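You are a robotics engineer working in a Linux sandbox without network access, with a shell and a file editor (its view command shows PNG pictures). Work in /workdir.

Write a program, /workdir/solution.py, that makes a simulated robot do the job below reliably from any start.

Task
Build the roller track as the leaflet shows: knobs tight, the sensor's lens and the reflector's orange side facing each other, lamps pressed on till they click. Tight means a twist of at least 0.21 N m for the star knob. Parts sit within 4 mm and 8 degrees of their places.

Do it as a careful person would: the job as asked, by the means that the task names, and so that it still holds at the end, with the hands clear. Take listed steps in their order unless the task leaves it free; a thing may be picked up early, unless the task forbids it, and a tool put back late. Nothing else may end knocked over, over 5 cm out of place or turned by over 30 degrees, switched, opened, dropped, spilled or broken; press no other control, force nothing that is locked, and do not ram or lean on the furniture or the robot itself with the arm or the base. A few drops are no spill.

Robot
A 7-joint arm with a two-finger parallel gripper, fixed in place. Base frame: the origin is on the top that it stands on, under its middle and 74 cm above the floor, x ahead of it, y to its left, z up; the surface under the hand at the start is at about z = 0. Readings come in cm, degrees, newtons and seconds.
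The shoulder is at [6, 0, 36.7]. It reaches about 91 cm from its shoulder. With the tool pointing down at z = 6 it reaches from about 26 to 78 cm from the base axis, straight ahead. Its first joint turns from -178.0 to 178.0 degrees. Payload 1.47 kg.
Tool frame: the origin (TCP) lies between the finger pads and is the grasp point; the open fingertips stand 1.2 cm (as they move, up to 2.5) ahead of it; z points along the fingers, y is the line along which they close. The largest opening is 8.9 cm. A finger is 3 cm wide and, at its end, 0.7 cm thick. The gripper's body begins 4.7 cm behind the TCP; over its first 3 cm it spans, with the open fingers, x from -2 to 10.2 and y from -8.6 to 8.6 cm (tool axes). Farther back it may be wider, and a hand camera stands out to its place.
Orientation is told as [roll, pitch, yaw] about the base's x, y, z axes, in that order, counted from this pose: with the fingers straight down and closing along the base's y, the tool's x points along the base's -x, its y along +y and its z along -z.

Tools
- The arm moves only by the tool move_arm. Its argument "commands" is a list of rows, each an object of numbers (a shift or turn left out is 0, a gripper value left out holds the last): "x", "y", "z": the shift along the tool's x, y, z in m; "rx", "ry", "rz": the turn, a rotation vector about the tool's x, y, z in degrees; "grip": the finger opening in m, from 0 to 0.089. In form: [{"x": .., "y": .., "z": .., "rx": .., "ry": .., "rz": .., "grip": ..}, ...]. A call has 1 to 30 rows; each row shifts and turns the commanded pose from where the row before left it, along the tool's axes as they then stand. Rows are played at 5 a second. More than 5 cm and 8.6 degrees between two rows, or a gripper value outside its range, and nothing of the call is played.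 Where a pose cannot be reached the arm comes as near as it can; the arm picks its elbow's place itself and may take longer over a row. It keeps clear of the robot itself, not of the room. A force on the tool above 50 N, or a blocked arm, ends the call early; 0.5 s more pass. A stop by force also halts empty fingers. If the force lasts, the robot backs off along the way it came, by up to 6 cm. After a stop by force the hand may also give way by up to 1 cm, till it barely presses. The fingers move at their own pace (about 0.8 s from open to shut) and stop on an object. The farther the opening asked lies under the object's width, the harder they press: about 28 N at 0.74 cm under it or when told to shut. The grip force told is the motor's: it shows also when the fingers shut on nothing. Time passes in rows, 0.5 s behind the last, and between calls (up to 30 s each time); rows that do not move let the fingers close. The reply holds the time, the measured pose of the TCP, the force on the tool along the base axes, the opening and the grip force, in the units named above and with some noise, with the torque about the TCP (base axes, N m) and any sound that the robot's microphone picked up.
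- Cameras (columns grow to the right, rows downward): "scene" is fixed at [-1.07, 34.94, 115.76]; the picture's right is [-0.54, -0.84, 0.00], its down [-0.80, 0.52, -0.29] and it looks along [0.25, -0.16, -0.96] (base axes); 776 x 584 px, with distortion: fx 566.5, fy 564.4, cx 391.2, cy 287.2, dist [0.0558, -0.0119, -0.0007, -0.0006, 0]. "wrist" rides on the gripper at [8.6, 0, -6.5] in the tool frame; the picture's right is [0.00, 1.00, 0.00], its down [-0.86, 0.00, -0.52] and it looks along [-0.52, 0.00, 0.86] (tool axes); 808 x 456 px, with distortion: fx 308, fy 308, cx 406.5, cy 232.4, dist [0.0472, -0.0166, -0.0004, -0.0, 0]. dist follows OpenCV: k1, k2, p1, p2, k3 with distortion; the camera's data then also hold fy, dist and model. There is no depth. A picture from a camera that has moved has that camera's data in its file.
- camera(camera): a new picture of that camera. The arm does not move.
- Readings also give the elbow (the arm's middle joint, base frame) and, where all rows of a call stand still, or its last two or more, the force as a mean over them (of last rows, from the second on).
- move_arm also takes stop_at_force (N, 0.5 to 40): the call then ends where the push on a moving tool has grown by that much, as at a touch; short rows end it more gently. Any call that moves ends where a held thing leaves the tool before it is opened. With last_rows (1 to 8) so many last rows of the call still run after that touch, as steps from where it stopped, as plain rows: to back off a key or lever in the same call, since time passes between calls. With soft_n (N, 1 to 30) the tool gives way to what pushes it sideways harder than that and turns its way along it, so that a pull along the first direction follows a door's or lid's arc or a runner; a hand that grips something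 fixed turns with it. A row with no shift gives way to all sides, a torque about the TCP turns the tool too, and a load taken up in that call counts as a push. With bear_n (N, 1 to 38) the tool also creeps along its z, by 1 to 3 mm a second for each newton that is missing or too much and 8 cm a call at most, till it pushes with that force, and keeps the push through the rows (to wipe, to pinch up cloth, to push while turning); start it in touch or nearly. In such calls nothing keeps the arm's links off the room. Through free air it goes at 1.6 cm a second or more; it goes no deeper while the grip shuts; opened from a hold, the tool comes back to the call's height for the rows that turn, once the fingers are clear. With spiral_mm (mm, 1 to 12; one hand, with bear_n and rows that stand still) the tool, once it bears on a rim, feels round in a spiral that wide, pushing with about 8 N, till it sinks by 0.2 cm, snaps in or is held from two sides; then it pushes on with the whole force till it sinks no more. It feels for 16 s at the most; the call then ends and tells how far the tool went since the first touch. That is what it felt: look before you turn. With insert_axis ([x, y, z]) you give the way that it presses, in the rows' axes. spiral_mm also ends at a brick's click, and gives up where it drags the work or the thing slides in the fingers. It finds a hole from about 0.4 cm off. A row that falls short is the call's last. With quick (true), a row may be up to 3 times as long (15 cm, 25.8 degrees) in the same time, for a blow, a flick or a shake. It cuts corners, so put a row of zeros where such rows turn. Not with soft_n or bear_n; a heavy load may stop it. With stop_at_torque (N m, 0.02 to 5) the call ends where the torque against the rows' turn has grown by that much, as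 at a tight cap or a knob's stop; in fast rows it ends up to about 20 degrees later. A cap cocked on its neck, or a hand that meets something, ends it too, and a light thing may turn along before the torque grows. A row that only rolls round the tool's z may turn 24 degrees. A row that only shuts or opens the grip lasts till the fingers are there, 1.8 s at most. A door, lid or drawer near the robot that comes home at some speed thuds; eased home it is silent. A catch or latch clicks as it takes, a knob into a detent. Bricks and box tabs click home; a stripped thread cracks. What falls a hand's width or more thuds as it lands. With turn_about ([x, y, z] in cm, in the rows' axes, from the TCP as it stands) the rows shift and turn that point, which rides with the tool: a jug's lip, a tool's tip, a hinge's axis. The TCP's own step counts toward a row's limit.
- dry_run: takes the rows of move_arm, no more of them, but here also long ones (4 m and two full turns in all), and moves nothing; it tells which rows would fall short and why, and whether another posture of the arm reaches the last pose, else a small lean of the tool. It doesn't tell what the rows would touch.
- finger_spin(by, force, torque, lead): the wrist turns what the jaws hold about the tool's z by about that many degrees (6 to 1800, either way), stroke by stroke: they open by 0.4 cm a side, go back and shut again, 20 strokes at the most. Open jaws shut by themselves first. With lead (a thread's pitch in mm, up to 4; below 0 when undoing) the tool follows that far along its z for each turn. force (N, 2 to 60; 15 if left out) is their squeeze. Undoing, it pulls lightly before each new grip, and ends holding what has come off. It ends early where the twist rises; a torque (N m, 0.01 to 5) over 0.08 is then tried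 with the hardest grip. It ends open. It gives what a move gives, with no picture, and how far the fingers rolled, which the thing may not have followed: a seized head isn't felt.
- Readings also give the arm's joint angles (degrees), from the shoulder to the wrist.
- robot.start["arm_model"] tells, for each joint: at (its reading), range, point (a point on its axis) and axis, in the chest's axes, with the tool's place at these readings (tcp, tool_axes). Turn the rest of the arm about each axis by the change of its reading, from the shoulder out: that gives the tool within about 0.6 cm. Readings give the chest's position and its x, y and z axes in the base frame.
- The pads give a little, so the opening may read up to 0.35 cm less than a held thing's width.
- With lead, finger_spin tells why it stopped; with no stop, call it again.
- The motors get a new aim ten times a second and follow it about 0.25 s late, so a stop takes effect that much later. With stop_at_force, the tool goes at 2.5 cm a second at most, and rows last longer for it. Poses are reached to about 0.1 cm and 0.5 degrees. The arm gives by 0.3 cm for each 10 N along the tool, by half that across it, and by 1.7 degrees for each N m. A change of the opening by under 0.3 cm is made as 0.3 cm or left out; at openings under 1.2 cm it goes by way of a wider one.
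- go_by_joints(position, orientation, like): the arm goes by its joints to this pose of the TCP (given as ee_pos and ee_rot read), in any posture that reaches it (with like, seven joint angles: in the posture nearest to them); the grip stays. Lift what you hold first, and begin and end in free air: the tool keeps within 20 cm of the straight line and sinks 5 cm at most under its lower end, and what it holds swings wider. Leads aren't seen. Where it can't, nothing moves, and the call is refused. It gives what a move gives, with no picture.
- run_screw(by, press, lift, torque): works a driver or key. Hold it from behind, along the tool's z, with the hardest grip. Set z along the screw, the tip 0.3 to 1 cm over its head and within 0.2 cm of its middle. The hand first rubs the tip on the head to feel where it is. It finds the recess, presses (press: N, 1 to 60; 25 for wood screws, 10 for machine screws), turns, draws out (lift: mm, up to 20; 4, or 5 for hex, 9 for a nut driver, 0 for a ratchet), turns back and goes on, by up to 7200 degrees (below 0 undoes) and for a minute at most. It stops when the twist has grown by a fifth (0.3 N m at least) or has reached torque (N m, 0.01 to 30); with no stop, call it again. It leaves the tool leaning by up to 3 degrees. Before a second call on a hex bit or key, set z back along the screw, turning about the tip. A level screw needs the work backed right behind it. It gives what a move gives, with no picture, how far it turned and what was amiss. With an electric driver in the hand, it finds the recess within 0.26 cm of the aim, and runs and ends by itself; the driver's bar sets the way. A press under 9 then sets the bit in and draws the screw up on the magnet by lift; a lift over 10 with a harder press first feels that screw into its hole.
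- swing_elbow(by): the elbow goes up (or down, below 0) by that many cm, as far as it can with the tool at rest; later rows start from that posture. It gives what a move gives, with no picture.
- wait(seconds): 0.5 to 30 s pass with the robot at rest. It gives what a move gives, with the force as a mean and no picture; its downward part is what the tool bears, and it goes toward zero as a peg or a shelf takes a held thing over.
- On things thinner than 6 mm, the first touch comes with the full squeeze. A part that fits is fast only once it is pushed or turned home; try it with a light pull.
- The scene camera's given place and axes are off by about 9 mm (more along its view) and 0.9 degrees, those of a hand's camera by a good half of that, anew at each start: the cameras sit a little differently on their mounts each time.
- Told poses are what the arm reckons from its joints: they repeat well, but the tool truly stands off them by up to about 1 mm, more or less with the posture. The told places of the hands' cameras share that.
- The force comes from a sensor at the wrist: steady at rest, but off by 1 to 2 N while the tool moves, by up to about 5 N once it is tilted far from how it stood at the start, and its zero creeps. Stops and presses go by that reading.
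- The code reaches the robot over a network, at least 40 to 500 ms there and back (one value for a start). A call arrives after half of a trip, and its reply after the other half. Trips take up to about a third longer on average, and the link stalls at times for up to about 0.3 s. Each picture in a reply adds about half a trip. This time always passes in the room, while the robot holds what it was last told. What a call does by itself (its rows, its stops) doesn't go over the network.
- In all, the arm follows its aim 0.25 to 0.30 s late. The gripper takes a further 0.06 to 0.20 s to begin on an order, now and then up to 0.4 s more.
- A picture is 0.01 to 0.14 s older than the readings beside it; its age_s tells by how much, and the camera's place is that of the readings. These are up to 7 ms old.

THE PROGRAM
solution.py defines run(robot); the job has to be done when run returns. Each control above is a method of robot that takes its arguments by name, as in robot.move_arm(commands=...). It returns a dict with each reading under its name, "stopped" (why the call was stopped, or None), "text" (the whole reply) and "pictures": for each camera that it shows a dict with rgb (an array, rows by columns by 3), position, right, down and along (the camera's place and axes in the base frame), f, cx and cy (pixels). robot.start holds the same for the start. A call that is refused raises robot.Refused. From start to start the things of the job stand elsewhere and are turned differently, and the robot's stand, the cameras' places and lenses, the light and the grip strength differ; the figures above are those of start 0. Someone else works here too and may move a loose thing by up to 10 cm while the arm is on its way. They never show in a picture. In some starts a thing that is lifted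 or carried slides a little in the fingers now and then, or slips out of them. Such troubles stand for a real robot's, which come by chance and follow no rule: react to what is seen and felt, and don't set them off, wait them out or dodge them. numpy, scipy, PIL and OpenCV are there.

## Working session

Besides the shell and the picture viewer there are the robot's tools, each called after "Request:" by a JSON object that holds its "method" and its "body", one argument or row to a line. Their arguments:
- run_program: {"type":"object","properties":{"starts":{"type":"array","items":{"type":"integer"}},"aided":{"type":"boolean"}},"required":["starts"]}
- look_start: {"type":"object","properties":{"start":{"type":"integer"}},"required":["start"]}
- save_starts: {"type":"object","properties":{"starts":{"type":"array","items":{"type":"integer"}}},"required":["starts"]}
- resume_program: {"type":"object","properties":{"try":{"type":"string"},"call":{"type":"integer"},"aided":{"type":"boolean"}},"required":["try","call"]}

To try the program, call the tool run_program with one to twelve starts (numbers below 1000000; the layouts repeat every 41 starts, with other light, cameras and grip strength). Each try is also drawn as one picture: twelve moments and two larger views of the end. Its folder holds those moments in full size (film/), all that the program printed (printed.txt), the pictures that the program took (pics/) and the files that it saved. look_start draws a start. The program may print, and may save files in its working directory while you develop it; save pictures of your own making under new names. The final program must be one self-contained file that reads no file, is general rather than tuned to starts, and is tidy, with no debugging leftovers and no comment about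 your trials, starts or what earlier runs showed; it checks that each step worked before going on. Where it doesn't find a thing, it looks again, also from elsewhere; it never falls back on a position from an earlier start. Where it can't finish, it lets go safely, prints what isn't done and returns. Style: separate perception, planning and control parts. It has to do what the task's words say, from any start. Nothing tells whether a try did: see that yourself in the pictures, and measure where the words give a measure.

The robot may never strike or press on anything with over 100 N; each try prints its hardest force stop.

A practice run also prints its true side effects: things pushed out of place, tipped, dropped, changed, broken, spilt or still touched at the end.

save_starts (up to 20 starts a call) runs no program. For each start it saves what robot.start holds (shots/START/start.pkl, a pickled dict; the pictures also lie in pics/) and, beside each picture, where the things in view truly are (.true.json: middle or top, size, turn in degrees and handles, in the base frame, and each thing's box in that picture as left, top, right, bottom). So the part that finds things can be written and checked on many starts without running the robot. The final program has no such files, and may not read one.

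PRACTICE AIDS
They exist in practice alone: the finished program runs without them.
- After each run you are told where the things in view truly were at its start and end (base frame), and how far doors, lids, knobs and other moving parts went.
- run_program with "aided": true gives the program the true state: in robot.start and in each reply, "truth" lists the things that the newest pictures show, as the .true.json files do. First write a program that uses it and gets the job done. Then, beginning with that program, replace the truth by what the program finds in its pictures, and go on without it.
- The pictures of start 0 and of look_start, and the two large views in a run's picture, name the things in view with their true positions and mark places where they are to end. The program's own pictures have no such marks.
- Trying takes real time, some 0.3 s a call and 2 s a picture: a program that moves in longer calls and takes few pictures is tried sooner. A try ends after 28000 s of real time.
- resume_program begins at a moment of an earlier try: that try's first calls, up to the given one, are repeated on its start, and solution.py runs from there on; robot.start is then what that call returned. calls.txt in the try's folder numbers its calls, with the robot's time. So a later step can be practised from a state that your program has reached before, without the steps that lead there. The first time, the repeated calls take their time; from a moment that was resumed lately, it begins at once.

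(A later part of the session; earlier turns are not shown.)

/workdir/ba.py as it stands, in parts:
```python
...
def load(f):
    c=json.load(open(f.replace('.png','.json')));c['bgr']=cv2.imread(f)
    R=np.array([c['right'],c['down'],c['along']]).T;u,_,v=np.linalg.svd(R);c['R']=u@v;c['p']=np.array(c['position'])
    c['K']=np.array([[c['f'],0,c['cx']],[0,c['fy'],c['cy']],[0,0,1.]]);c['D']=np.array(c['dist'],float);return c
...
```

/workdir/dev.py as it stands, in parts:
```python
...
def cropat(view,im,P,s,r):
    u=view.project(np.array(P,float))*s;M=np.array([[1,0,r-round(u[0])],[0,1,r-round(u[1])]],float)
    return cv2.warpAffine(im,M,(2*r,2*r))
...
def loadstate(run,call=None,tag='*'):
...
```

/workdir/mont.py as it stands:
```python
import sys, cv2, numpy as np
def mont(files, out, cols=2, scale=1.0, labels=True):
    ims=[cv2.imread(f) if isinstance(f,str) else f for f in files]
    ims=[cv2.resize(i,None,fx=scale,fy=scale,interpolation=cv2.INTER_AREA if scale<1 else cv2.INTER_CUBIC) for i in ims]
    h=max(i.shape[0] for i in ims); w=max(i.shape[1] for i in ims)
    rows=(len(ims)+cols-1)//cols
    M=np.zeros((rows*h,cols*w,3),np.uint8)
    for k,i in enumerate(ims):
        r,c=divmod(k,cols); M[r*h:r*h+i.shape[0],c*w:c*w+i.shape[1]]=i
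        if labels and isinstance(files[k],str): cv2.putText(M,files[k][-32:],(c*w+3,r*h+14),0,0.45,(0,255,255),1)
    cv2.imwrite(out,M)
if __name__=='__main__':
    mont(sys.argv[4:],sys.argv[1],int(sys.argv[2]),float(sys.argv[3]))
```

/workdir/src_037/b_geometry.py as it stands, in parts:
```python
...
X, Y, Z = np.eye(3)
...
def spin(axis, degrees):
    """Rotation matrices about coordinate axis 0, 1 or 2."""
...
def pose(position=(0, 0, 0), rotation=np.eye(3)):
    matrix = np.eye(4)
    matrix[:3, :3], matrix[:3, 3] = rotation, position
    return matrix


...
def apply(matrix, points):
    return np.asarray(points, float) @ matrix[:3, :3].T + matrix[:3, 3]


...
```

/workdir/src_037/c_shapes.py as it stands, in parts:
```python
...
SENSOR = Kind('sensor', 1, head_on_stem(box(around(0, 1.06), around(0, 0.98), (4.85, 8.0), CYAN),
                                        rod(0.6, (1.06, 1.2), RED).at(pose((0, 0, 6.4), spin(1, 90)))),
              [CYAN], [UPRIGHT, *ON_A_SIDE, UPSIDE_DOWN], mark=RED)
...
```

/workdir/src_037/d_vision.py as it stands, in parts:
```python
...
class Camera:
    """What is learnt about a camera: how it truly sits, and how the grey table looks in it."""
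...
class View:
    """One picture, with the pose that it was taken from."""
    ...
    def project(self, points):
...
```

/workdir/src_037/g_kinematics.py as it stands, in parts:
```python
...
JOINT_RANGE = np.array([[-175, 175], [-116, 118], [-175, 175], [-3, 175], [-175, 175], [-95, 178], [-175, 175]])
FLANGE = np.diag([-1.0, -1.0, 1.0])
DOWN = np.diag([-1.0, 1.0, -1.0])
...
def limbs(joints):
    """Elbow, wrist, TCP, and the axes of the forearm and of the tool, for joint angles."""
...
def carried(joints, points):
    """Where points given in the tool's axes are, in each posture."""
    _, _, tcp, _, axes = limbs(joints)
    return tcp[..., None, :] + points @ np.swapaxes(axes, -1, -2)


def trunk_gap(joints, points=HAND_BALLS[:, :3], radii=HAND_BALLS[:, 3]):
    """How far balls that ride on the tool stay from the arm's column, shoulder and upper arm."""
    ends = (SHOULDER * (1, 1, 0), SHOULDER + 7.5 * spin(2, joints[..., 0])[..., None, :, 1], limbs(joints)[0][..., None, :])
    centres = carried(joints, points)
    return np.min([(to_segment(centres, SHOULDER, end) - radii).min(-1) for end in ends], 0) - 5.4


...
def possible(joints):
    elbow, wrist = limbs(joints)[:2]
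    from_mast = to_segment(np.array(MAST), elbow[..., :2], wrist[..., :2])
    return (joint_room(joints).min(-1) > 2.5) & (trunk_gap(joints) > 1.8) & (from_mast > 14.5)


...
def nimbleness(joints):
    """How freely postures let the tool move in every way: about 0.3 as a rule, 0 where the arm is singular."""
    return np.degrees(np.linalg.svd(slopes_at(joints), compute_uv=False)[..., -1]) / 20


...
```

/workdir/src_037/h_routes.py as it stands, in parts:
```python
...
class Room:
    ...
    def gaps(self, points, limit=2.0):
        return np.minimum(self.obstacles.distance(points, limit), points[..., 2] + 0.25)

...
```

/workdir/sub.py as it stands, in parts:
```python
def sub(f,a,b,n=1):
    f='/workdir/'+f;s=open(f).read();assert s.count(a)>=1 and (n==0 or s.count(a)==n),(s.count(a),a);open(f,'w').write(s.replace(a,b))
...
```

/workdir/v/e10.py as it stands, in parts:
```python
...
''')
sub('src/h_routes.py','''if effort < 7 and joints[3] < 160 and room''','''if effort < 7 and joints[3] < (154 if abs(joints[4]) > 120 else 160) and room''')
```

```bash
cd /workdir && cat > v/t30.py <<'E'
from dev import *
run='037_start86'
for c in (465,467):
    d,sc=loadstate(run,c,'look');j=d['joints'];e,w,t,fore,ax=limbs(j)
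    s=[p for p in sc.parts if p.kind is SENSOR][0]
    l5=fore@spin(2,j[4]);l6=l5@spin(1,j[5])
    pts=apply(s.pose,SENSOR.points);pts=pts[pts[:,2]>7.5]
    print(c,'in link5',((pts-w)@l5).min(0),((pts-w)@l5).max(0),'in link6',((pts-w)@l6).min(0),((pts-w)@l6).max(0))
E
./py v/t30.py; cat start0/pics/000_scene.json
```

```text
465 in link5 [-1.62 -9.31  7.38] [ 1.17 -6.43  8.11] in link6 [ 6.7  -9.31  0.99] [ 8.14 -6.43  3.48]
467 in link5 [ -0.52 -10.25   2.28] [ 2.27 -7.37  2.96] in link6 [  2.05 -10.25  -1.36] [ 3.48 -7.37  1.14]
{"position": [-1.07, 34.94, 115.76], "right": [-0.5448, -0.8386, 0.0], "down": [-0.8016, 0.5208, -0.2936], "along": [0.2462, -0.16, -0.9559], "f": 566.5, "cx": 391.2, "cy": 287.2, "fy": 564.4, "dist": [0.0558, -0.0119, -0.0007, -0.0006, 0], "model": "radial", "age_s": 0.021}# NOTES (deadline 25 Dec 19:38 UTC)
```

View /workdir/runs/037_start86/film.png

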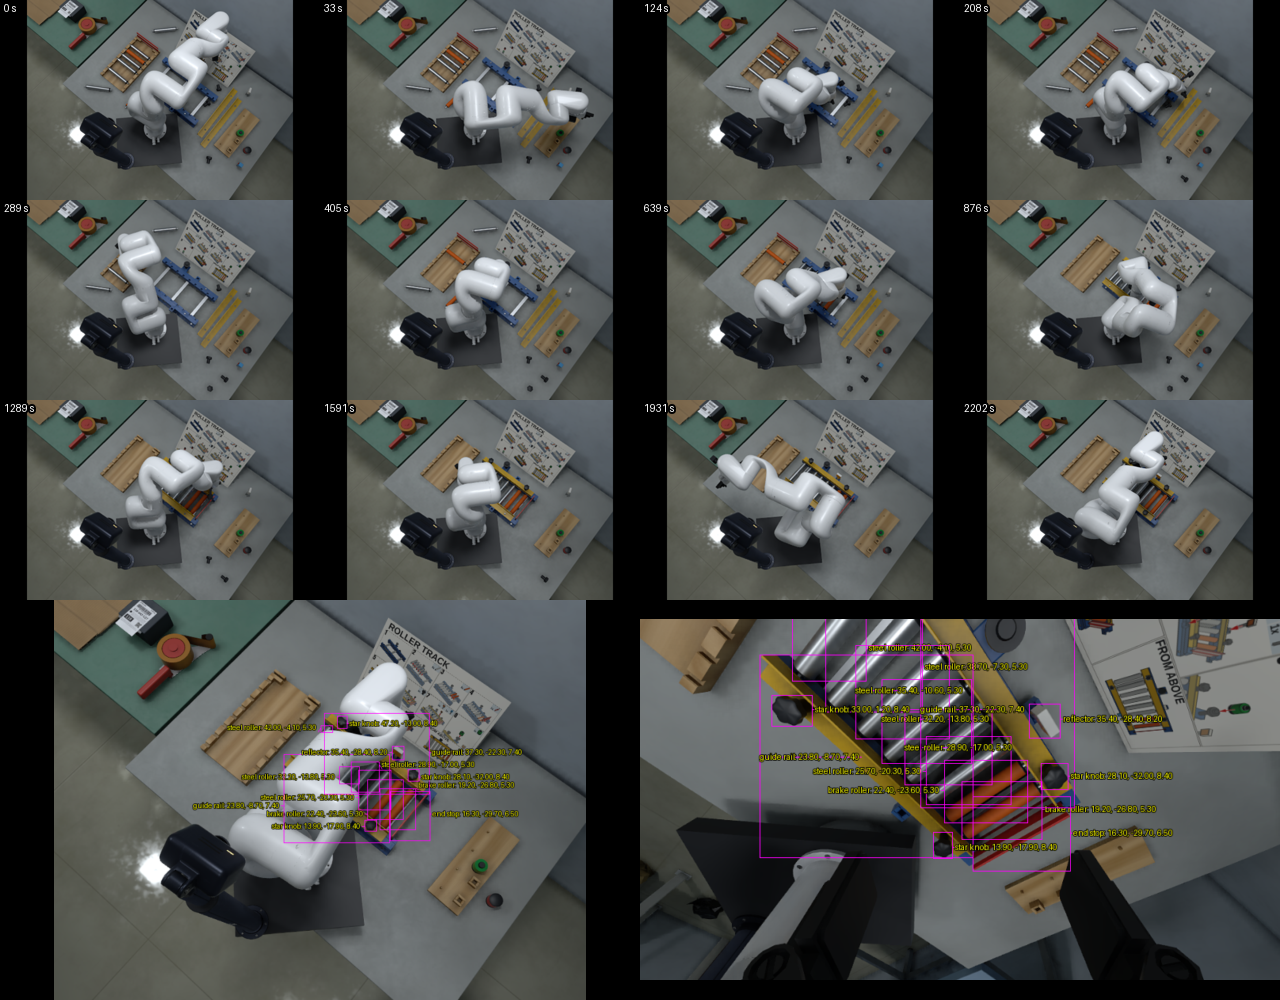

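```bash
cd /workdir && cat > v/t31.py <<'E'
from dev import *
ims=[]
import glob
for n in (0,1,2,3,4,5):
    st=pickle.load(open(f'/workdir/shots/{n}/start.pkl','rb'))
    v=View(st['pictures']['scene'],Camera());j=np.array(st['joint angles'],float)
    e,w,t,fore,ax=limbs(j);l5=fore@spin(2,j[4]);l6=l5@spin(1,j[5]);s=3
    im=cv2.resize(np.ascontiguousarray(v.rgb[:,:,::-1]),None,fx=s,fy=s,interpolation=cv2.INTER_CUBIC)
    def dot(p,c,r=3):
        u=(v.project(p)+.5)*s;cv2.circle(im,(int(u[0]),int(u[1])),r,c,-1 if r<6 else 1)
    def ball(p,c,r): dot(p,c,int(r*566*s/((p-v.eye)@v.pose[:3,2])))
    for k in range(-12,13,2): dot(w+k*l5[:,1],(0,0,255) if k<0 else (255,0,0))
    for k in range(0,36,4): dot(w-k*l5[:,2],(0,160,0))
    for p in [w+sh*(e-w) for sh in np.linspace(0,1,6)]+[carried(j,-25*Z[None])[0]]: ball(p,(0,200,200),6.5)
    ball(w-6*l5[:,1],(255,0,255),6.5)
    ims.append(cropat(v,im,w*.7+e*.3,s,330));print(j)
cv2.imwrite('/workdir/v/a.png',np.vstack([np.hstack(ims[:3]),np.hstack(ims[3:])]))
E
./py v/t31.py
```

```text
[  92.6  -41.9  -60.5  118.   -35.7   86.4 -137.9]
[  63.2  -24.8  -27.8  129.7  -11.8   72.8 -138.8]
[  63.2  -19.6    6.8  130.1    2.5   69.5 -111.3]
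[  39.3   -8.3   -6.6  124.3   -1.    63.8 -146.8]
[  59.4  -28.2  -22.9  131.5  -10.9   75.1 -138.1]
[  85.1   60.5 -113.6  125.    52.9   90.3  133.7]
```

View /workdir/v/a.png

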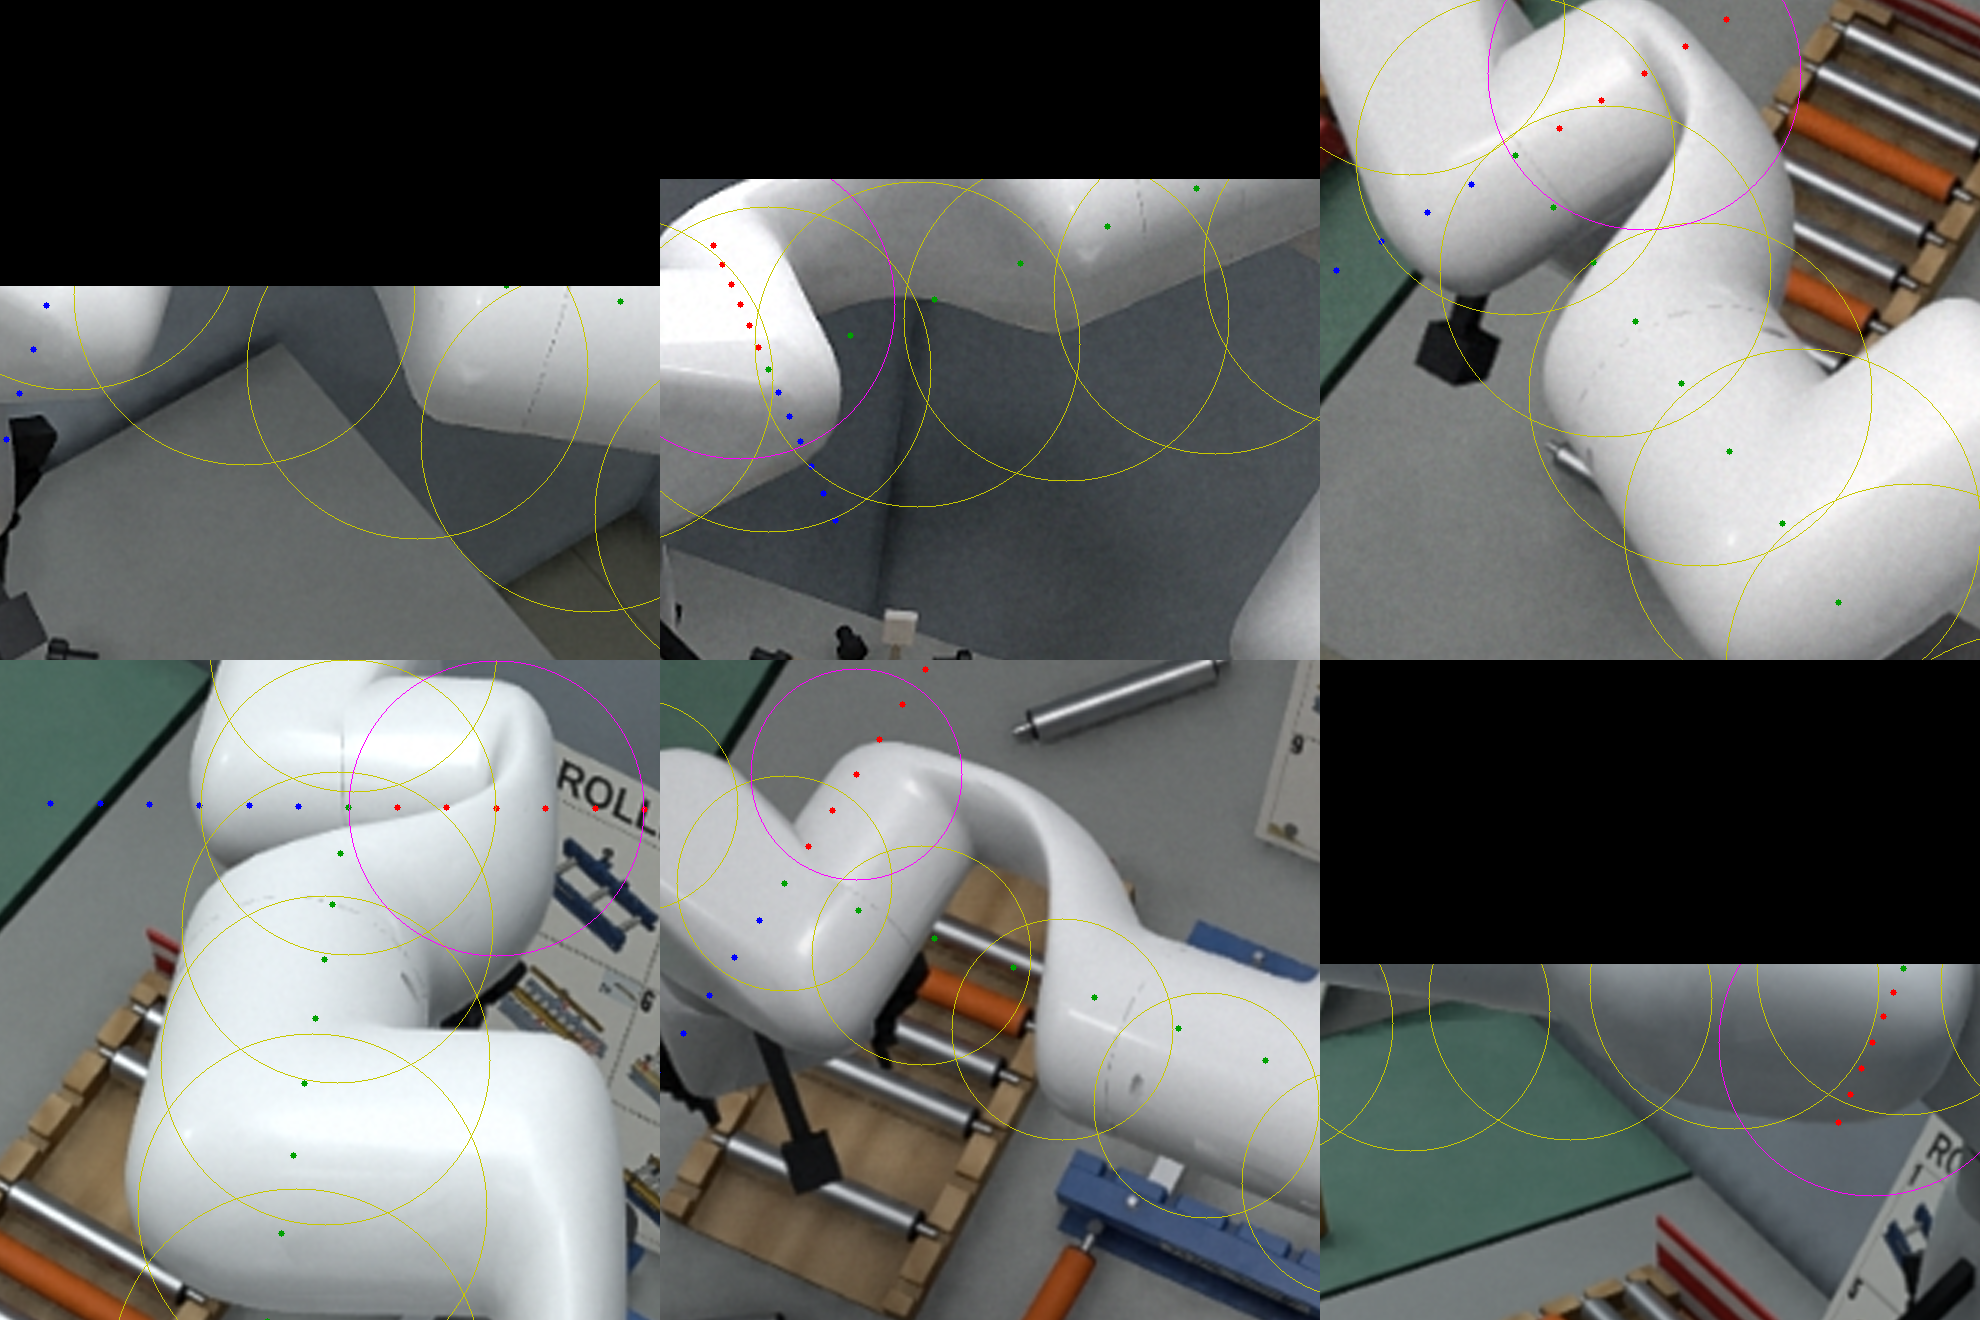

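```bash
cd /workdir && cat > v/e16.py <<'E'
from sub import *
sub('src/h_routes.py','''        elbow, wrist = limbs(joints)[:2]
        balls = [wrist + share * (elbow - wrist) for share in np.linspace(0, 1, 6)] + [carried(joints, -25 * Z[None])[:, 0]]
        return self.gaps(np.stack(balls, 1), 12.0).min(1) - 6.5
''','''        """For each posture, the least gap of the forearm, of the yoke beside the wrist, and of the wrist."""
        elbow, wrist, _, fore, _ = limbs(joints)
        balls = [wrist + share * (elbow - wrist) for share in np.linspace(0, 1, 6)] + [carried(joints, -25 * Z[None])[:, 0]]
        balls += [wrist + fore @ spin(2, joints[:, 4]) @ offset for offset in YOKE]
        return self.gaps(np.stack(balls, 1), 12.0).min(1) - 6.5
''')
sub('src/g_kinematics.py','''FLANGE = np.diag''','''YOKE = np.array([[0, -4.0, 0], [0, -3.0, -7.0]])
FLANGE = np.diag''')
E
PYTHONPATH=. python3 v/e16.py; cat v/bench.py; W=230 bash v/lg.sh 037_start92 "ADVANCE far guide" | grep -v finger_spin | head -150
```

```text
from dev import *
import dev,glob
def events():
    out=[]
    for run in sorted(os.listdir('runs')):
        f=f'runs/{run}/log.txt'
        if int(run[:3])<27 or not os.path.exists(f) or not glob.glob(f'runs/{run}/state/*_look.pkl'): continue
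        L=open(f).read().split('\n');stock=True;seen=[]
        for i,l in enumerate(L):
            if 'ADVANCE' in l or 'SETBACK' in l: stock=False
            if 'SURVEY' in l: stock=True
            m=re.search(r"#(\d+) +look_again (\[.*?\]) \[(.*?)\]",l)
            if m:
                nx=next((x for x in L[i+1:] if re.search('search|ADVANCE|SETBACK|END|DISPLACED|look_again|SURVEY',x)),None)
                if not nx or not re.search(r'#(\d+)',nx): continue
                kinds=eval(m[2]);spot=np.array(m[3].split(),float)
                if any(k==kinds and length(s-spot)<1 for k,s in seen): continue
                seen.append((kinds,spot))
                out.append((run,int(m[1]),int(re.search(r'#(\d+)',nx)[1]),kinds,spot,stock,L[i-1][13:60]))
    return out
def setup(ev):
    run,c0,c1,kinds,spot,stock,why=ev
    vs=loadviews(run,c0+1,c1)
    if len(vs)<2: return None
    d,sc=loadstate(run,vs[0].call,'look');spot=apply(sc.frame,spot);parts=[]
    for p in sc.parts: p.verified=not stock
    for v in vs: sc.register(v,spot)
    for k in kinds:
        c=[p for p in sc.parts if p.kind.name==k and p.step is None and p not in parts and (length(p.middle()-spot)<.2 or parts)]
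        parts.append(min(c,key=lambda p:length(p.middle()-spot)) if c else Part(KN[k],pose(spot+15*Z),0))
    truth={}
    for v in vs:
        for t in v.truth or []: truth[(t['name'],tuple(np.round(t['centre'])))]=t
    return sc,vs,spot,parts,[(t['name'],np.array(t['centre'])) for t in truth.values()]
def terr(kind,P,truth):
    return min((length(apply(P,kind.middle)-c) for n,c in truth if kind.name.split()[-1] in n and (' ' not in kind.name or kind.name.split()[0] in n or kind in(RAIL,KNOB,END_STOP))),default=-1)
if __name__=='__main__':
    evs=events();k,n=int(sys.argv[1]),int(sys.argv[2]);pat=sys.argv[3] if len(sys.argv)>3 else ''
    evs=[e for e in evs if e[3] and not e[5] and re.search(pat,f'{e[0]}#{e[1]} {e[3]}')]
    G=Scene.search.__globals__;nov=G['novelty']
    for ev in evs[k::n]:
        s=setup(ev)
        if not s: continue
        sc,vs,spot,parts,truth=s;old=list(sc.parts);t=time.time();logs=[]
        def nv(kind,place,views,known):
            r=nov(kind,place,views,known);logs.append(f"{sys._getframe(1).f_locals['score']:.2f}/{r:.2f}/e{terr(kind,place,truth):.1f}");return r
        G['novelty']=nv
        ok=sc.find_anew(parts,vs,spot);t=time.time()-t
        dis=[p.step.name for p in sc.displaced(vs)] if ok else ''
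        print(f'{ev[0]}#{ev[1]}',ev[3],len(vs),f'{t:.0f}s',ok,[(p.kind.name,apply(inverse(sc.frame),p.middle()).round(1).tolist(),round(float(p.pose[2,2]),2),round(float(p.score),2),f'ERR {terr(p.kind,p.pose,truth):.1f}') for p in sc.parts if p not in old],'DISPL' if dis else '',dis or '','\n      ',' '.join(logs),flush=True)
   759 #328  ADVANCE far guide rail
   759 #328   MOVE guide rail at [ -2.1 -25.5   1.2] -> far guide rail lean 12,12 cost 8.7,5.1,0.8 op 2.1,2.1 ways 2
   772 #334    refit approach guide rail score 0.92 moved [0.08 0.14] err [ 0.06 -0.   -0.01]
   780 #336    grasped w 0.29
   813 #350    lowered, above -0.01
   819 #353    refit as_left guide rail score 0.84 moved [0.14 0.32] err [ 0.11  0.08 -0.01]
   819 #353  ADVANCE near guide rail
   819 #353   MOVE guide rail at [  3.6 -31.8   1.2] -> near guide rail lean 0,0 cost 0.3,1.2,2.2 op 2.1,2.1 ways 2
   828 #358    refit approach guide rail score 0.87 moved [0.07 0.15] err [ 0.05  0.04 -0.01]
   836 #360    grasped w 0.29
   847 #363    FAULT injected guide rail [-1.03 -7.09 21.19]
   852 #366  SETBACK the guide rail slipped out of the fingers  []
   854 #367   look_again ['guide rail'] [-1.04 -7.11  2.  ]
   872 #378    search 4 views cpu 20.4 [] MISSING ['guide rail']
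   872 #378    search 4 views cpu 5.6 [('guide rail', [6.8, -5.6, 10.2], 0.07, 0.76)]  []
   872 #378  ADVANCE near guide rail
   872 #378   MOVE guide rail at [ 6.8 -5.6 10.2] -> [-35.  36.   2.] lean 8,45 cost 4.3,0.2,11.8 op 2.1,2.1 ways 2
   906 #381    refit approach guide rail score 0.91 moved [0.02 0.05] err [0.03 0.1  0.  ]
   914 #383    grasped w 0.29
   933 #392        move_arm {'stop_at_force': 10} [-33.54  30.48   6.75] w 0.0 F [0.6, 0.0, -0.6] row 5: the held thing left the tool; the commanded pose is now the measured one [] [] 
   933 #392  SETBACK the guide rail slipped out of the fingers  []
   937 #394   look_again ['guide rail'] [-33.54  30.48   2.  ]
   962 #408    search 5 views cpu 2.78 [('guide rail', [-39.1, 36.1, 1.8], 0.0, 0.75)]  []
   962 #408  ADVANCE near guide rail
   962 #408   MOVE guide rail at [-39.1  36.1   1.8] -> [-35.  36.   2.] lean 0,45 cost 4.3,0.0,9.4 op 2.1,2.1 ways 2
   973 #412    refit approach guide rail score 0.98 moved [0.01 0.32] err [ 0.09  0.03 -0.04]
   980 #414    grasped w 0.29
  1000 #424    lowered, above 0.04
  1006 #427    refit as_left guide rail score 0.17 moved [0.1  0.11] err [-1.38  0.04  0.87]
  1006 #427  SETBACK the guide rail does not sit as it should  [('guide rail', array([-35.9,  36. ,   2.1]))]
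  1006 #427   look_again ['guide rail'] [-35.9   36.01   2.07]
  1033 #442    search 5 views cpu 2.85 [('guide rail', [-34.5, 36.0, 1.2], 1.0, 0.89)]  []
  1033 #442  ADVANCE near guide rail
  1033 #442   MOVE guide rail at [-34.5  36.    1.2] -> near guide rail lean 0,0 cost 0.3,2.2,2.2 op 2.1,2.1 ways 2
  1043 #446    refit approach guide rail score 0.95 moved [0.   0.06] err [ 0.    0.07 -0.01]
  1050 #448    grasped w 0.29
  1086 #463    lowered, above 1.13
  1090 #464        move_arm {'bear_n': 10, 'spiral_mm': 4} [-7.93 -3.82  9.29] w 0.29 F [-0.4, -0.4, 1.1] row 2: it sank and bears again, or is held from two sides; the commanded pose i [] [] ion: [0.01, 0.0, 36.69] chest axes: [[
  1097 #467    refit as_left guide rail score 0.95 moved [0.16 0.1 ] err [ 0.03  0.11 -0.01]
  1097 #467  ADVANCE star knob 1
  1097 #467   MOVE star knob at [ 17.5 -12.3   1.5] -> [ 16. -26.   1.] lean 10,0 cost 2.0,1.3,0.0 op 2.4,3.4 ways 2
  1108 #471    refit approach star knob score 0.66 moved [0.16 0.87] err [-0.03 -0.11 -0.02]
  1116 #473    grasped w 1.63
  1135 #482    lowered, above 0.09
  1141 #485    refit as_left star knob score 0.71 moved [0.25 0.44] err [ 0.07  0.03 -0.02]
  1141 #485  ADVANCE star knob 1
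  1141 #485   MOVE star knob at [ 18.3 -27.    1.5] -> [ 18. -27.   0.] lean 40,50 cost 0.5,3.4,5.4 op 4.8,4.2 ways 2
  1147 #488    refit approach star knob score 0.53 moved [0.1  0.14] err [-0.03  0.02 -0.02]
  1154 #490    grasped w 2.93
  1178 #502    lowered, above 0.22
  1184 #505    refit as_left star knob score 0.57 moved [0.11 0.  ] err [ 0.02 -0.04 -0.06]
  1184 #505  ADVANCE star knob 1
  1184 #505   MOVE star knob at [ 18.1 -27.    1.9] -> star knob 1 lean 0,0 cost 0.3,0.0,0.0 op 4.8,4.8 ways 2
  1191 #509    refit approach star knob score 0.7 moved [0.06 0.09] err [ 0.06  0.   -0.06]
  1198 #511    grasped w 3.0
  1220 #521    lowered, above 0.66
  1384 #527    refit as_left star knob score 0.47 moved [0.06 0.06] err [0.09 0.05 0.04]
  1384 #527  ADVANCE star knob 2
  1384 #527   MOVE star knob at [  5.4 -45.7   2.7] -> [ 16. -26.   1.] lean 0,0 cost 0.3,0.0,0.3 op 4.8,4.8 ways 2
  1395 #531    refit approach star knob score 0.62 moved [0.12 1.63] err [-0.02  0.07 -0.02]
  1403 #533    grasped w 3.05
  1422 #542    lowered, above 0.17
  1428 #545    refit as_left star knob score 0.71 moved [0.55 0.32] err [ 0.14  0.06 -0.02]
  1428 #545  ADVANCE star knob 2
  1428 #545   MOVE star knob at [ 18.4 -26.6   1.5] -> [ 18. -27.   0.] lean 40,50 cost 0.5,3.4,5.4 op 4.8,4.2 ways 2
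  1433 #548    refit approach star knob score 0.55 moved [0.11 0.26] err [ 0.03  0.06 -0.02]
  1440 #550    grasped w 2.93
  1464 #562    lowered, above 0.48
  1470 #565    refit as_left star knob score 0.54 moved [0.28 0.01] err [ 0.08 -0.08 -0.06]
  1470 #565  ADVANCE star knob 2
  1470 #565   MOVE star knob at [ 18.3 -27.1   1.9] -> star knob 2 lean 0,0 cost 0.3,0.0,0.0 op 4.8,4.8 ways 2
  1477 #569    refit approach star knob score 0.72 moved [0.1  0.07] err [ 0.17 -0.03 -0.06]
  1484 #571    grasped w 3.05
  1504 #580    lowered, above 0.73
  1660 #586    refit as_left star knob score 0.4 moved [0.1  0.06] err [0.02 0.03 0.04]
  1660 #586  ADVANCE star knob 3
  1660 #586   MOVE star knob at [-24.2 -51.1   1.5] -> [-24. -51.   0.] lean 40,50 cost 0.5,4.7,5.6 op 4.8,4.8 ways 2
  1675 #592    refit approach star knob score 0.69 moved [0.11 0.13] err [ 0.01 -0.08 -0.03]
  1683 #594    grasped w 2.93
  1705 #604    lowered, above -0.07
  1711 #607    refit as_left star knob score 0.66 moved [0.15 0.07] err [ 0.02  0.08 -0.07]
  1711 #607  ADVANCE star knob 3
  1711 #607   MOVE star knob at [-23.9 -50.9   1.9] -> star knob 3 lean 0,0 cost 0.3,0.0,0.4 op 4.8,4.8 ways 2
  1718 #611    refit approach star knob score 0.72 moved [0.2  0.08] err [ 0.1  -0.1  -0.07]
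  1725 #613    grasped w 2.93
  1752 #625    lowered, above 0.75
  1935 #631    refit as_left star knob score 0.45 moved [0.06 0.07] err [0.1  0.09 0.04]
  1935 #631  ADVANCE star knob 4
  1935 #631   MOVE star knob at [-36.3 -51.    1.5] -> [-33. -51.   0.] lean 40,50 cost 0.5,3.5,6.4 op 4.8,4.8 ways 2
  1948 #637    refit approach star knob score 0.67 moved [0.12 0.83] 
  1956 #639    grasped w 2.93
  1979 #650    lowered, above -0.01
  1985 #653    refit as_left star knob score 0.69 moved [0.13 0.11] 
  1985 #653  ADVANCE star knob 4
  1985 #653   MOVE star knob at [-32.9 -51.    1.9] -> star knob 4 lean 0,0 cost 0.3,1.0,1.2 op 4.8,4.8 ways 2
  1995 #658    refit approach star knob score 0.72 moved [0.08 0.09] 
  2002 #660    grasped w 2.93
  2028 #672    lowered, above 1.17
  2043 #680    lowered, above 1.22
  2045 #681        move_arm {'stop_at_force': 20} [ -9.99 -11.87  12.57] w 2.93 F [2.4, 0.3, -1.3] row 2: [] [] 
  2047 #683        move_arm {'stop_at_force': 10} [ -9.99 -11.87  12.57] w 2.93 F [0.6, 0.0, 1.2] row 2: [] [] 
  2047 #683  SETBACK the star knob did not get to its place  []
  2049 #684        move_arm {'stop_at_force': 20} [ -9.99 -11.85  12.59] w 2.93 F [0.7, 0.5, 0.6] row 2: [] [] 
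  2049 #684   set_down
  2083 #700    lowered, above 0.7
  2099 #708    lowered, above 0.73
  2114 #716    lowered, above 0.72
  2132 #720  SETBACK the star knob was left where the hand was  [('star knob', array([-32.9, -51.1,   2.7]))]
  2132 #720   look_again ['star knob'] [-32.95 -51.13   2.67]
  2159 #736    search 5 views cpu 1.25 [('star knob', [-32.3, -50.6, 1.9], 1.0, 0.78)]  []
  2159 #736  ADVANCE star knob 4
  2159 #736   MOVE star knob at [-32.3 -50.6   1.9] -> star knob 4 lean 0,0 cost 0.3,0.8,1.3 op 4.8,4.8 ways 2
  2169 #740    refit approach star knob score 0.59 moved [0.03 0.12] 
  2176 #742    grasped w 3.0
  2201 #754    lowered, above 0.61
  2237 #758    refit as_left star knob score 0.33 moved [0.22 0.1 ] 
  2237 #758  SETBACK the star knob does not sit as it should  [('star knob', array([ -9.8, -11.7,   8.4]))]
  2237 #758   look_again ['star knob'] [ -9.8  -11.72   8.44]
  2252 #767    search 4 views cpu 1.1 [('star knob', [-10.1, -11.8, 8.8], 1.0, 0.65)]  []
  2252 #767  ADVANCE star knob 4
  2252 #767   MOVE star knob at [-10.1 -11.8   8.8] -> star knob 4 lean 2,0 cost 0.3,1.3,1.3 op 4.8,4.8 ways 2
  2260 #770    refit approach star knob score 0.66 moved [0.06 0.17] 
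  2268 #772    grasped w 2.95
  2269 #773        move_arm {'stop_at_force': 15} [-10.01 -11.94  11.93] w 2.95 F [0.3, 0.7, 0.1] row 2: [] [] 
  2271 #774        move_arm {'stop_at_force': 8} [-10.02 -11.94  11.93] w 2.95 F [0.6, 0.1, -0.3] row 1: [] [] 
  2273 #775  SETBACK the star knob is caught  [('star knob', array([-10.1, -11.8,   8.9]))]
  2278 #776   look_again ['star knob'] [-10.07 -11.84   8.87]
  2291 #785    search 4 views cpu 1.4 [('star knob', [-10.0, -11.8, 8.8], 1.0, 0.67)]  []
  2291 #785  ADVANCE star knob 4
  2291 #785   MOVE star knob at [-10.  -11.8   8.8] -> star knob 4 lean 3,0 cost 0.3,1.4,1.3 op 4.8,4.8 ways 2
  2298 #788    refit approach star knob score 0.63 moved [0.07 0.03] 
  2306 #790    grasped w 3.07
  2307 #791        move_arm {'stop_at_force': 15} [-10.07 -11.93  11.92] w 3.07 F [-0.4, 1.7, 0.2] row 2: [] [] 
  2312 #793  SETBACK the star knob is caught  [('star knob', array([-10.1, -11.8,   8.8]))]
  2317 #794   look_again ['star knob'] [-10.06 -11.78   8.85]
  2330 #803    search 4 views cpu 1.13 [('star knob', [-10.0, -11.8, 8.8], 1.0, 0.64)]  []
  2330 #803  ADVANCE star knob 4
  2330 #803   MOVE star knob at [-10.  -11.8   8.8] -> star knob 4 lean 4,0 cost 0.3,1.4,1.4 op 4.8,4.8 ways 2
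  2338 #806    refit approach star knob score 0.64 moved [0.09 0.14] 
  2345 #808    grasped w 3.07
  2347 #809        move_arm {'stop_at_force': 15} [-10.08 -11.97  12.06] w 3.05 F [-1.1, -2.0, 0.9] row 2: [] [] 
  2348 #810        move_arm {'stop_at_force': 8} [-10.07 -11.97  12.06] w 3.05 F [0.2, -0.2, 0.4] row 1: [] [] 
  2350 #811  SETBACK the star knob is caught  [('star knob', array([-10.1, -11.8,   9. ]))]
  2354 #812   look_again ['star knob'] [-10.06 -11.8    9.  ]
  2367 #821    search 4 views cpu 0.82 [('star knob', [-10.0, -11.8, 8.9], 1.0, 0.69)]  []
  2367 #821  ADVANCE star knob 4
  2367 #821   MOVE star knob at [-10.  -11.8   8.9] -> star knob 4 lean 1,0 cost 0.3,1.5,1.4 op 4.8,4.8 ways 2
  2382 #827    refit approach star knob score 0.58 moved [0.06 0.06] 
  2390 #829    grasped w 2.93
  2391 #830        move_arm {'stop_at_force': 15} [-10.04 -11.84  11.95] w 2.93 F [-1.3, 1.6, 2.6] row 2: [] [] 
```

```bash
cd /workdir && awk '$2=="#660"{f=1} $2=="#776"{f=0} f' runs/037_start92/log.txt | grep -v "held score\|  frame " | cut -c1-330; tail -3 runs/037_start92/log.txt; cat > v/t30.py <<'E'
from dev import *
run='037_start92'
for c in (666,668,670,674,678,683,750,752,758,770):
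    d,sc=loadstate(run,c);j=d['joints']
    print(d['call'],d['tag'],j,'trunk',trunk_gap(j),'nimble',nimbleness(j),limbs(j)[2])
E
./py v/t30.py
```

```text
  2002 #660    grasped w 2.93
  2028 #672        move_arm {'stop_at_force': 7} [-10.14 -11.65  12.62] w 2.93 F [0.7, 0.4, 0.4] stopped in row 6: the force on the tool changed by as much as was asked; the commanded pos [] [] 
  2028 #672    lowered, above 1.17
  2043 #680        move_arm {'stop_at_force': 7} [ -9.97 -11.87  12.56] w 2.93 F [3.1, -0.4, -2.9] stopped in row 4: the force on the tool changed by as much as was asked; the commanded pos [] [] 
  2043 #680    lowered, above 1.22
  2045 #681        move_arm {'stop_at_force': 20} [ -9.99 -11.87  12.57] w 2.93 F [2.4, 0.3, -1.3] stopped in row 2: the force on the tool changed by as much as was asked; the commanded pos [] [] 
  2047 #683        move_arm {'stop_at_force': 10} [ -9.99 -11.87  12.57] w 2.93 F [0.6, 0.0, 1.2] stopped in row 2: the force on the tool changed by as much as was asked; the commanded pos [] [] 
  2047 #683  SETBACK the star knob did not get to its place  []
  2049 #684        move_arm {'stop_at_force': 20} [ -9.99 -11.85  12.59] w 2.93 F [0.7, 0.5, 0.6] stopped in row 2: the force on the tool changed by as much as was asked; the commanded pos [] [] 
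  2049 #684   set_down
  2083 #700        move_arm {'stop_at_force': 7} [-33.   -50.9    5.65] w 3.05 F [0.5, 0.1, -0.6] stopped in row 3: the force on the tool changed by as much as was asked; the commanded pos [] [] 
  2083 #700    lowered, above 0.7
  2099 #708        move_arm {'stop_at_force': 7} [-32.98 -50.93   5.66] w 3.05 F [0.4, -0.1, -0.3] stopped in row 4: the force on the tool changed by as much as was asked; the commanded pos [] [] 
  2099 #708    lowered, above 0.73
  2114 #716        move_arm {'stop_at_force': 7} [-33.03 -50.93   5.66] w 3.05 F [0.3, 0.0, 0.2] stopped in row 4: the force on the tool changed by as much as was asked; the commanded pos [] [] 
  2114 #716    lowered, above 0.72
  2125 #718        move_arm {'stop_at_force': 7} [-32.94 -51.01   5.67] w 3.05 F [0.4, 0.1, -0.2] stopped in row 30: the force on the tool changed by as much as was asked; the commanded po [] [] 
  2132 #720  SETBACK the star knob was left where the hand was  [('star knob', array([-32.9, -51.1,   2.7]))]
  2132 #720   look_again ['star knob'] [-32.95 -51.13   2.67]
  2159 #736    search 5 views cpu 1.25 [('star knob', [-32.3, -50.6, 1.9], 1.0, 0.78)]  []
  2159 #736  ADVANCE star knob 4
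  2159 #736   MOVE star knob at [-32.3 -50.6   1.9] -> star knob 4 lean 0,0 cost 0.3,0.8,1.3 op 4.8,4.8 ways 2
  2169 #740    refit approach star knob score 0.59 moved [0.03 0.12] 
  2176 #742    grasped w 3.0
  2201 #754        move_arm {'stop_at_force': 7} [-10.1  -11.83  12.32] w 3.0 F [0.8, 0.5, -0.2] stopped in row 8: the force on the tool changed by as much as was asked; the commanded pos [] [] 
  2201 #754    lowered, above 0.61
  2231 #755        finger_spin {'by': 1080, 'force': 20, 'torque': 0.3, 'lead': 1.25} [-10.   -11.82  12.22] w 3.05 F [0.2, -0.6, 0.3] the arm has no room for the strokes [] [] 
  2237 #758    refit as_left star knob score 0.33 moved [0.22 0.1 ] 
  2237 #758  SETBACK the star knob does not sit as it should  [('star knob', array([ -9.8, -11.7,   8.4]))]
  2237 #758   look_again ['star knob'] [ -9.8  -11.72   8.44]
  2252 #767    search 4 views cpu 1.1 [('star knob', [-10.1, -11.8, 8.8], 1.0, 0.65)]  []
  2252 #767  ADVANCE star knob 4
  2252 #767   MOVE star knob at [-10.1 -11.8   8.8] -> star knob 4 lean 2,0 cost 0.3,1.3,1.3 op 4.8,4.8 ways 2
  2260 #770    refit approach star knob score 0.66 moved [0.06 0.17] 
  2268 #772    grasped w 2.95
  2269 #773        move_arm {'stop_at_force': 15} [-10.01 -11.94  11.93] w 2.95 F [0.3, 0.7, 0.1] stopped in row 2: the force on the tool changed by as much as was asked; the commanded pos [] [] 
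  2271 #774        move_arm {'stop_at_force': 8} [-10.02 -11.94  11.93] w 2.95 F [0.6, 0.1, -0.3] stopped in row 1: the force on the tool changed by as much as was asked; the commanded pos [] [] 
  2273 #775  SETBACK the star knob is caught  [('star knob', array([-10.1, -11.8,   8.9]))]
  2810 #1029   search 4 views cpu 0.8 [('star knob', [-10.0, -11.8, 8.9], 1.0, 0.74)]  []
  2810 #1029 CAP
  2821 #1033 END frame [32.57  9.08  0.  ] 0.09
666 look [  54.8  -31.5  -47.   159.8  149.1  -47.1 -135.5] trunk 6.35559812220138 nimble 0.3169347985597536 [22.53 -2.76 20.52]
668 look [  59.   -24.8  -53.   160.9  148.8  -39.6 -136. ] trunk 6.458290048776574 nimble 0.2478256584077157 [22.5  -2.61 17.6 ]
670 look [  70.8  -13.8  -66.9  162.1  150.6  -26.7 -138.6] trunk 6.316834224898217 nimble 0.1272132143002287 [22.48 -2.45 13.34]
674 look [  59.2  -31.9  -49.8  159.4  148.   -48.5 -133.3] trunk 6.490152205684277 nimble 0.3164453629483488 [22.41 -2.56 20.5 ]
678 look [  79.1  -15.9  -75.9  161.4  147.1  -28.4 -136. ] trunk 6.647043294035617 nimble 0.13784117164969073 [22.39 -2.82 13.12]
683 setback [  82.4  -13.8  -79.9  161.1  148.8  -26.1 -138.2] trunk 6.754106192165613 nimble 0.1203986931534465 [22.61 -2.79 12.57]
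750 look [  61.2  -29.7  -52.9  163.2  142.9  -41.  -148.5] trunk 6.1102165174726455 nimble 0.27642389146838514 [22.49 -2.74 17.58]
752 look [  71.8  -18.6  -66.   163.8  142.   -28.8 -148.8] trunk 6.367148545303911 nimble 0.164258634495768 [22.66 -2.88 13.52]
758 setback [ 38.1 -25.2 -35.7 157.8 159.6 -44.7   4.5] trunk 1.4151796687963714 nimble 0.31276238318628435 [22.58 -2.77 21.22]
770 look [  54.8  -31.5  -51.2  157.7  150.4  -48.  -120.8] trunk 7.025941311469689 nimble 0.3107316871742551 [22.79 -3.24 20.8 ]
```

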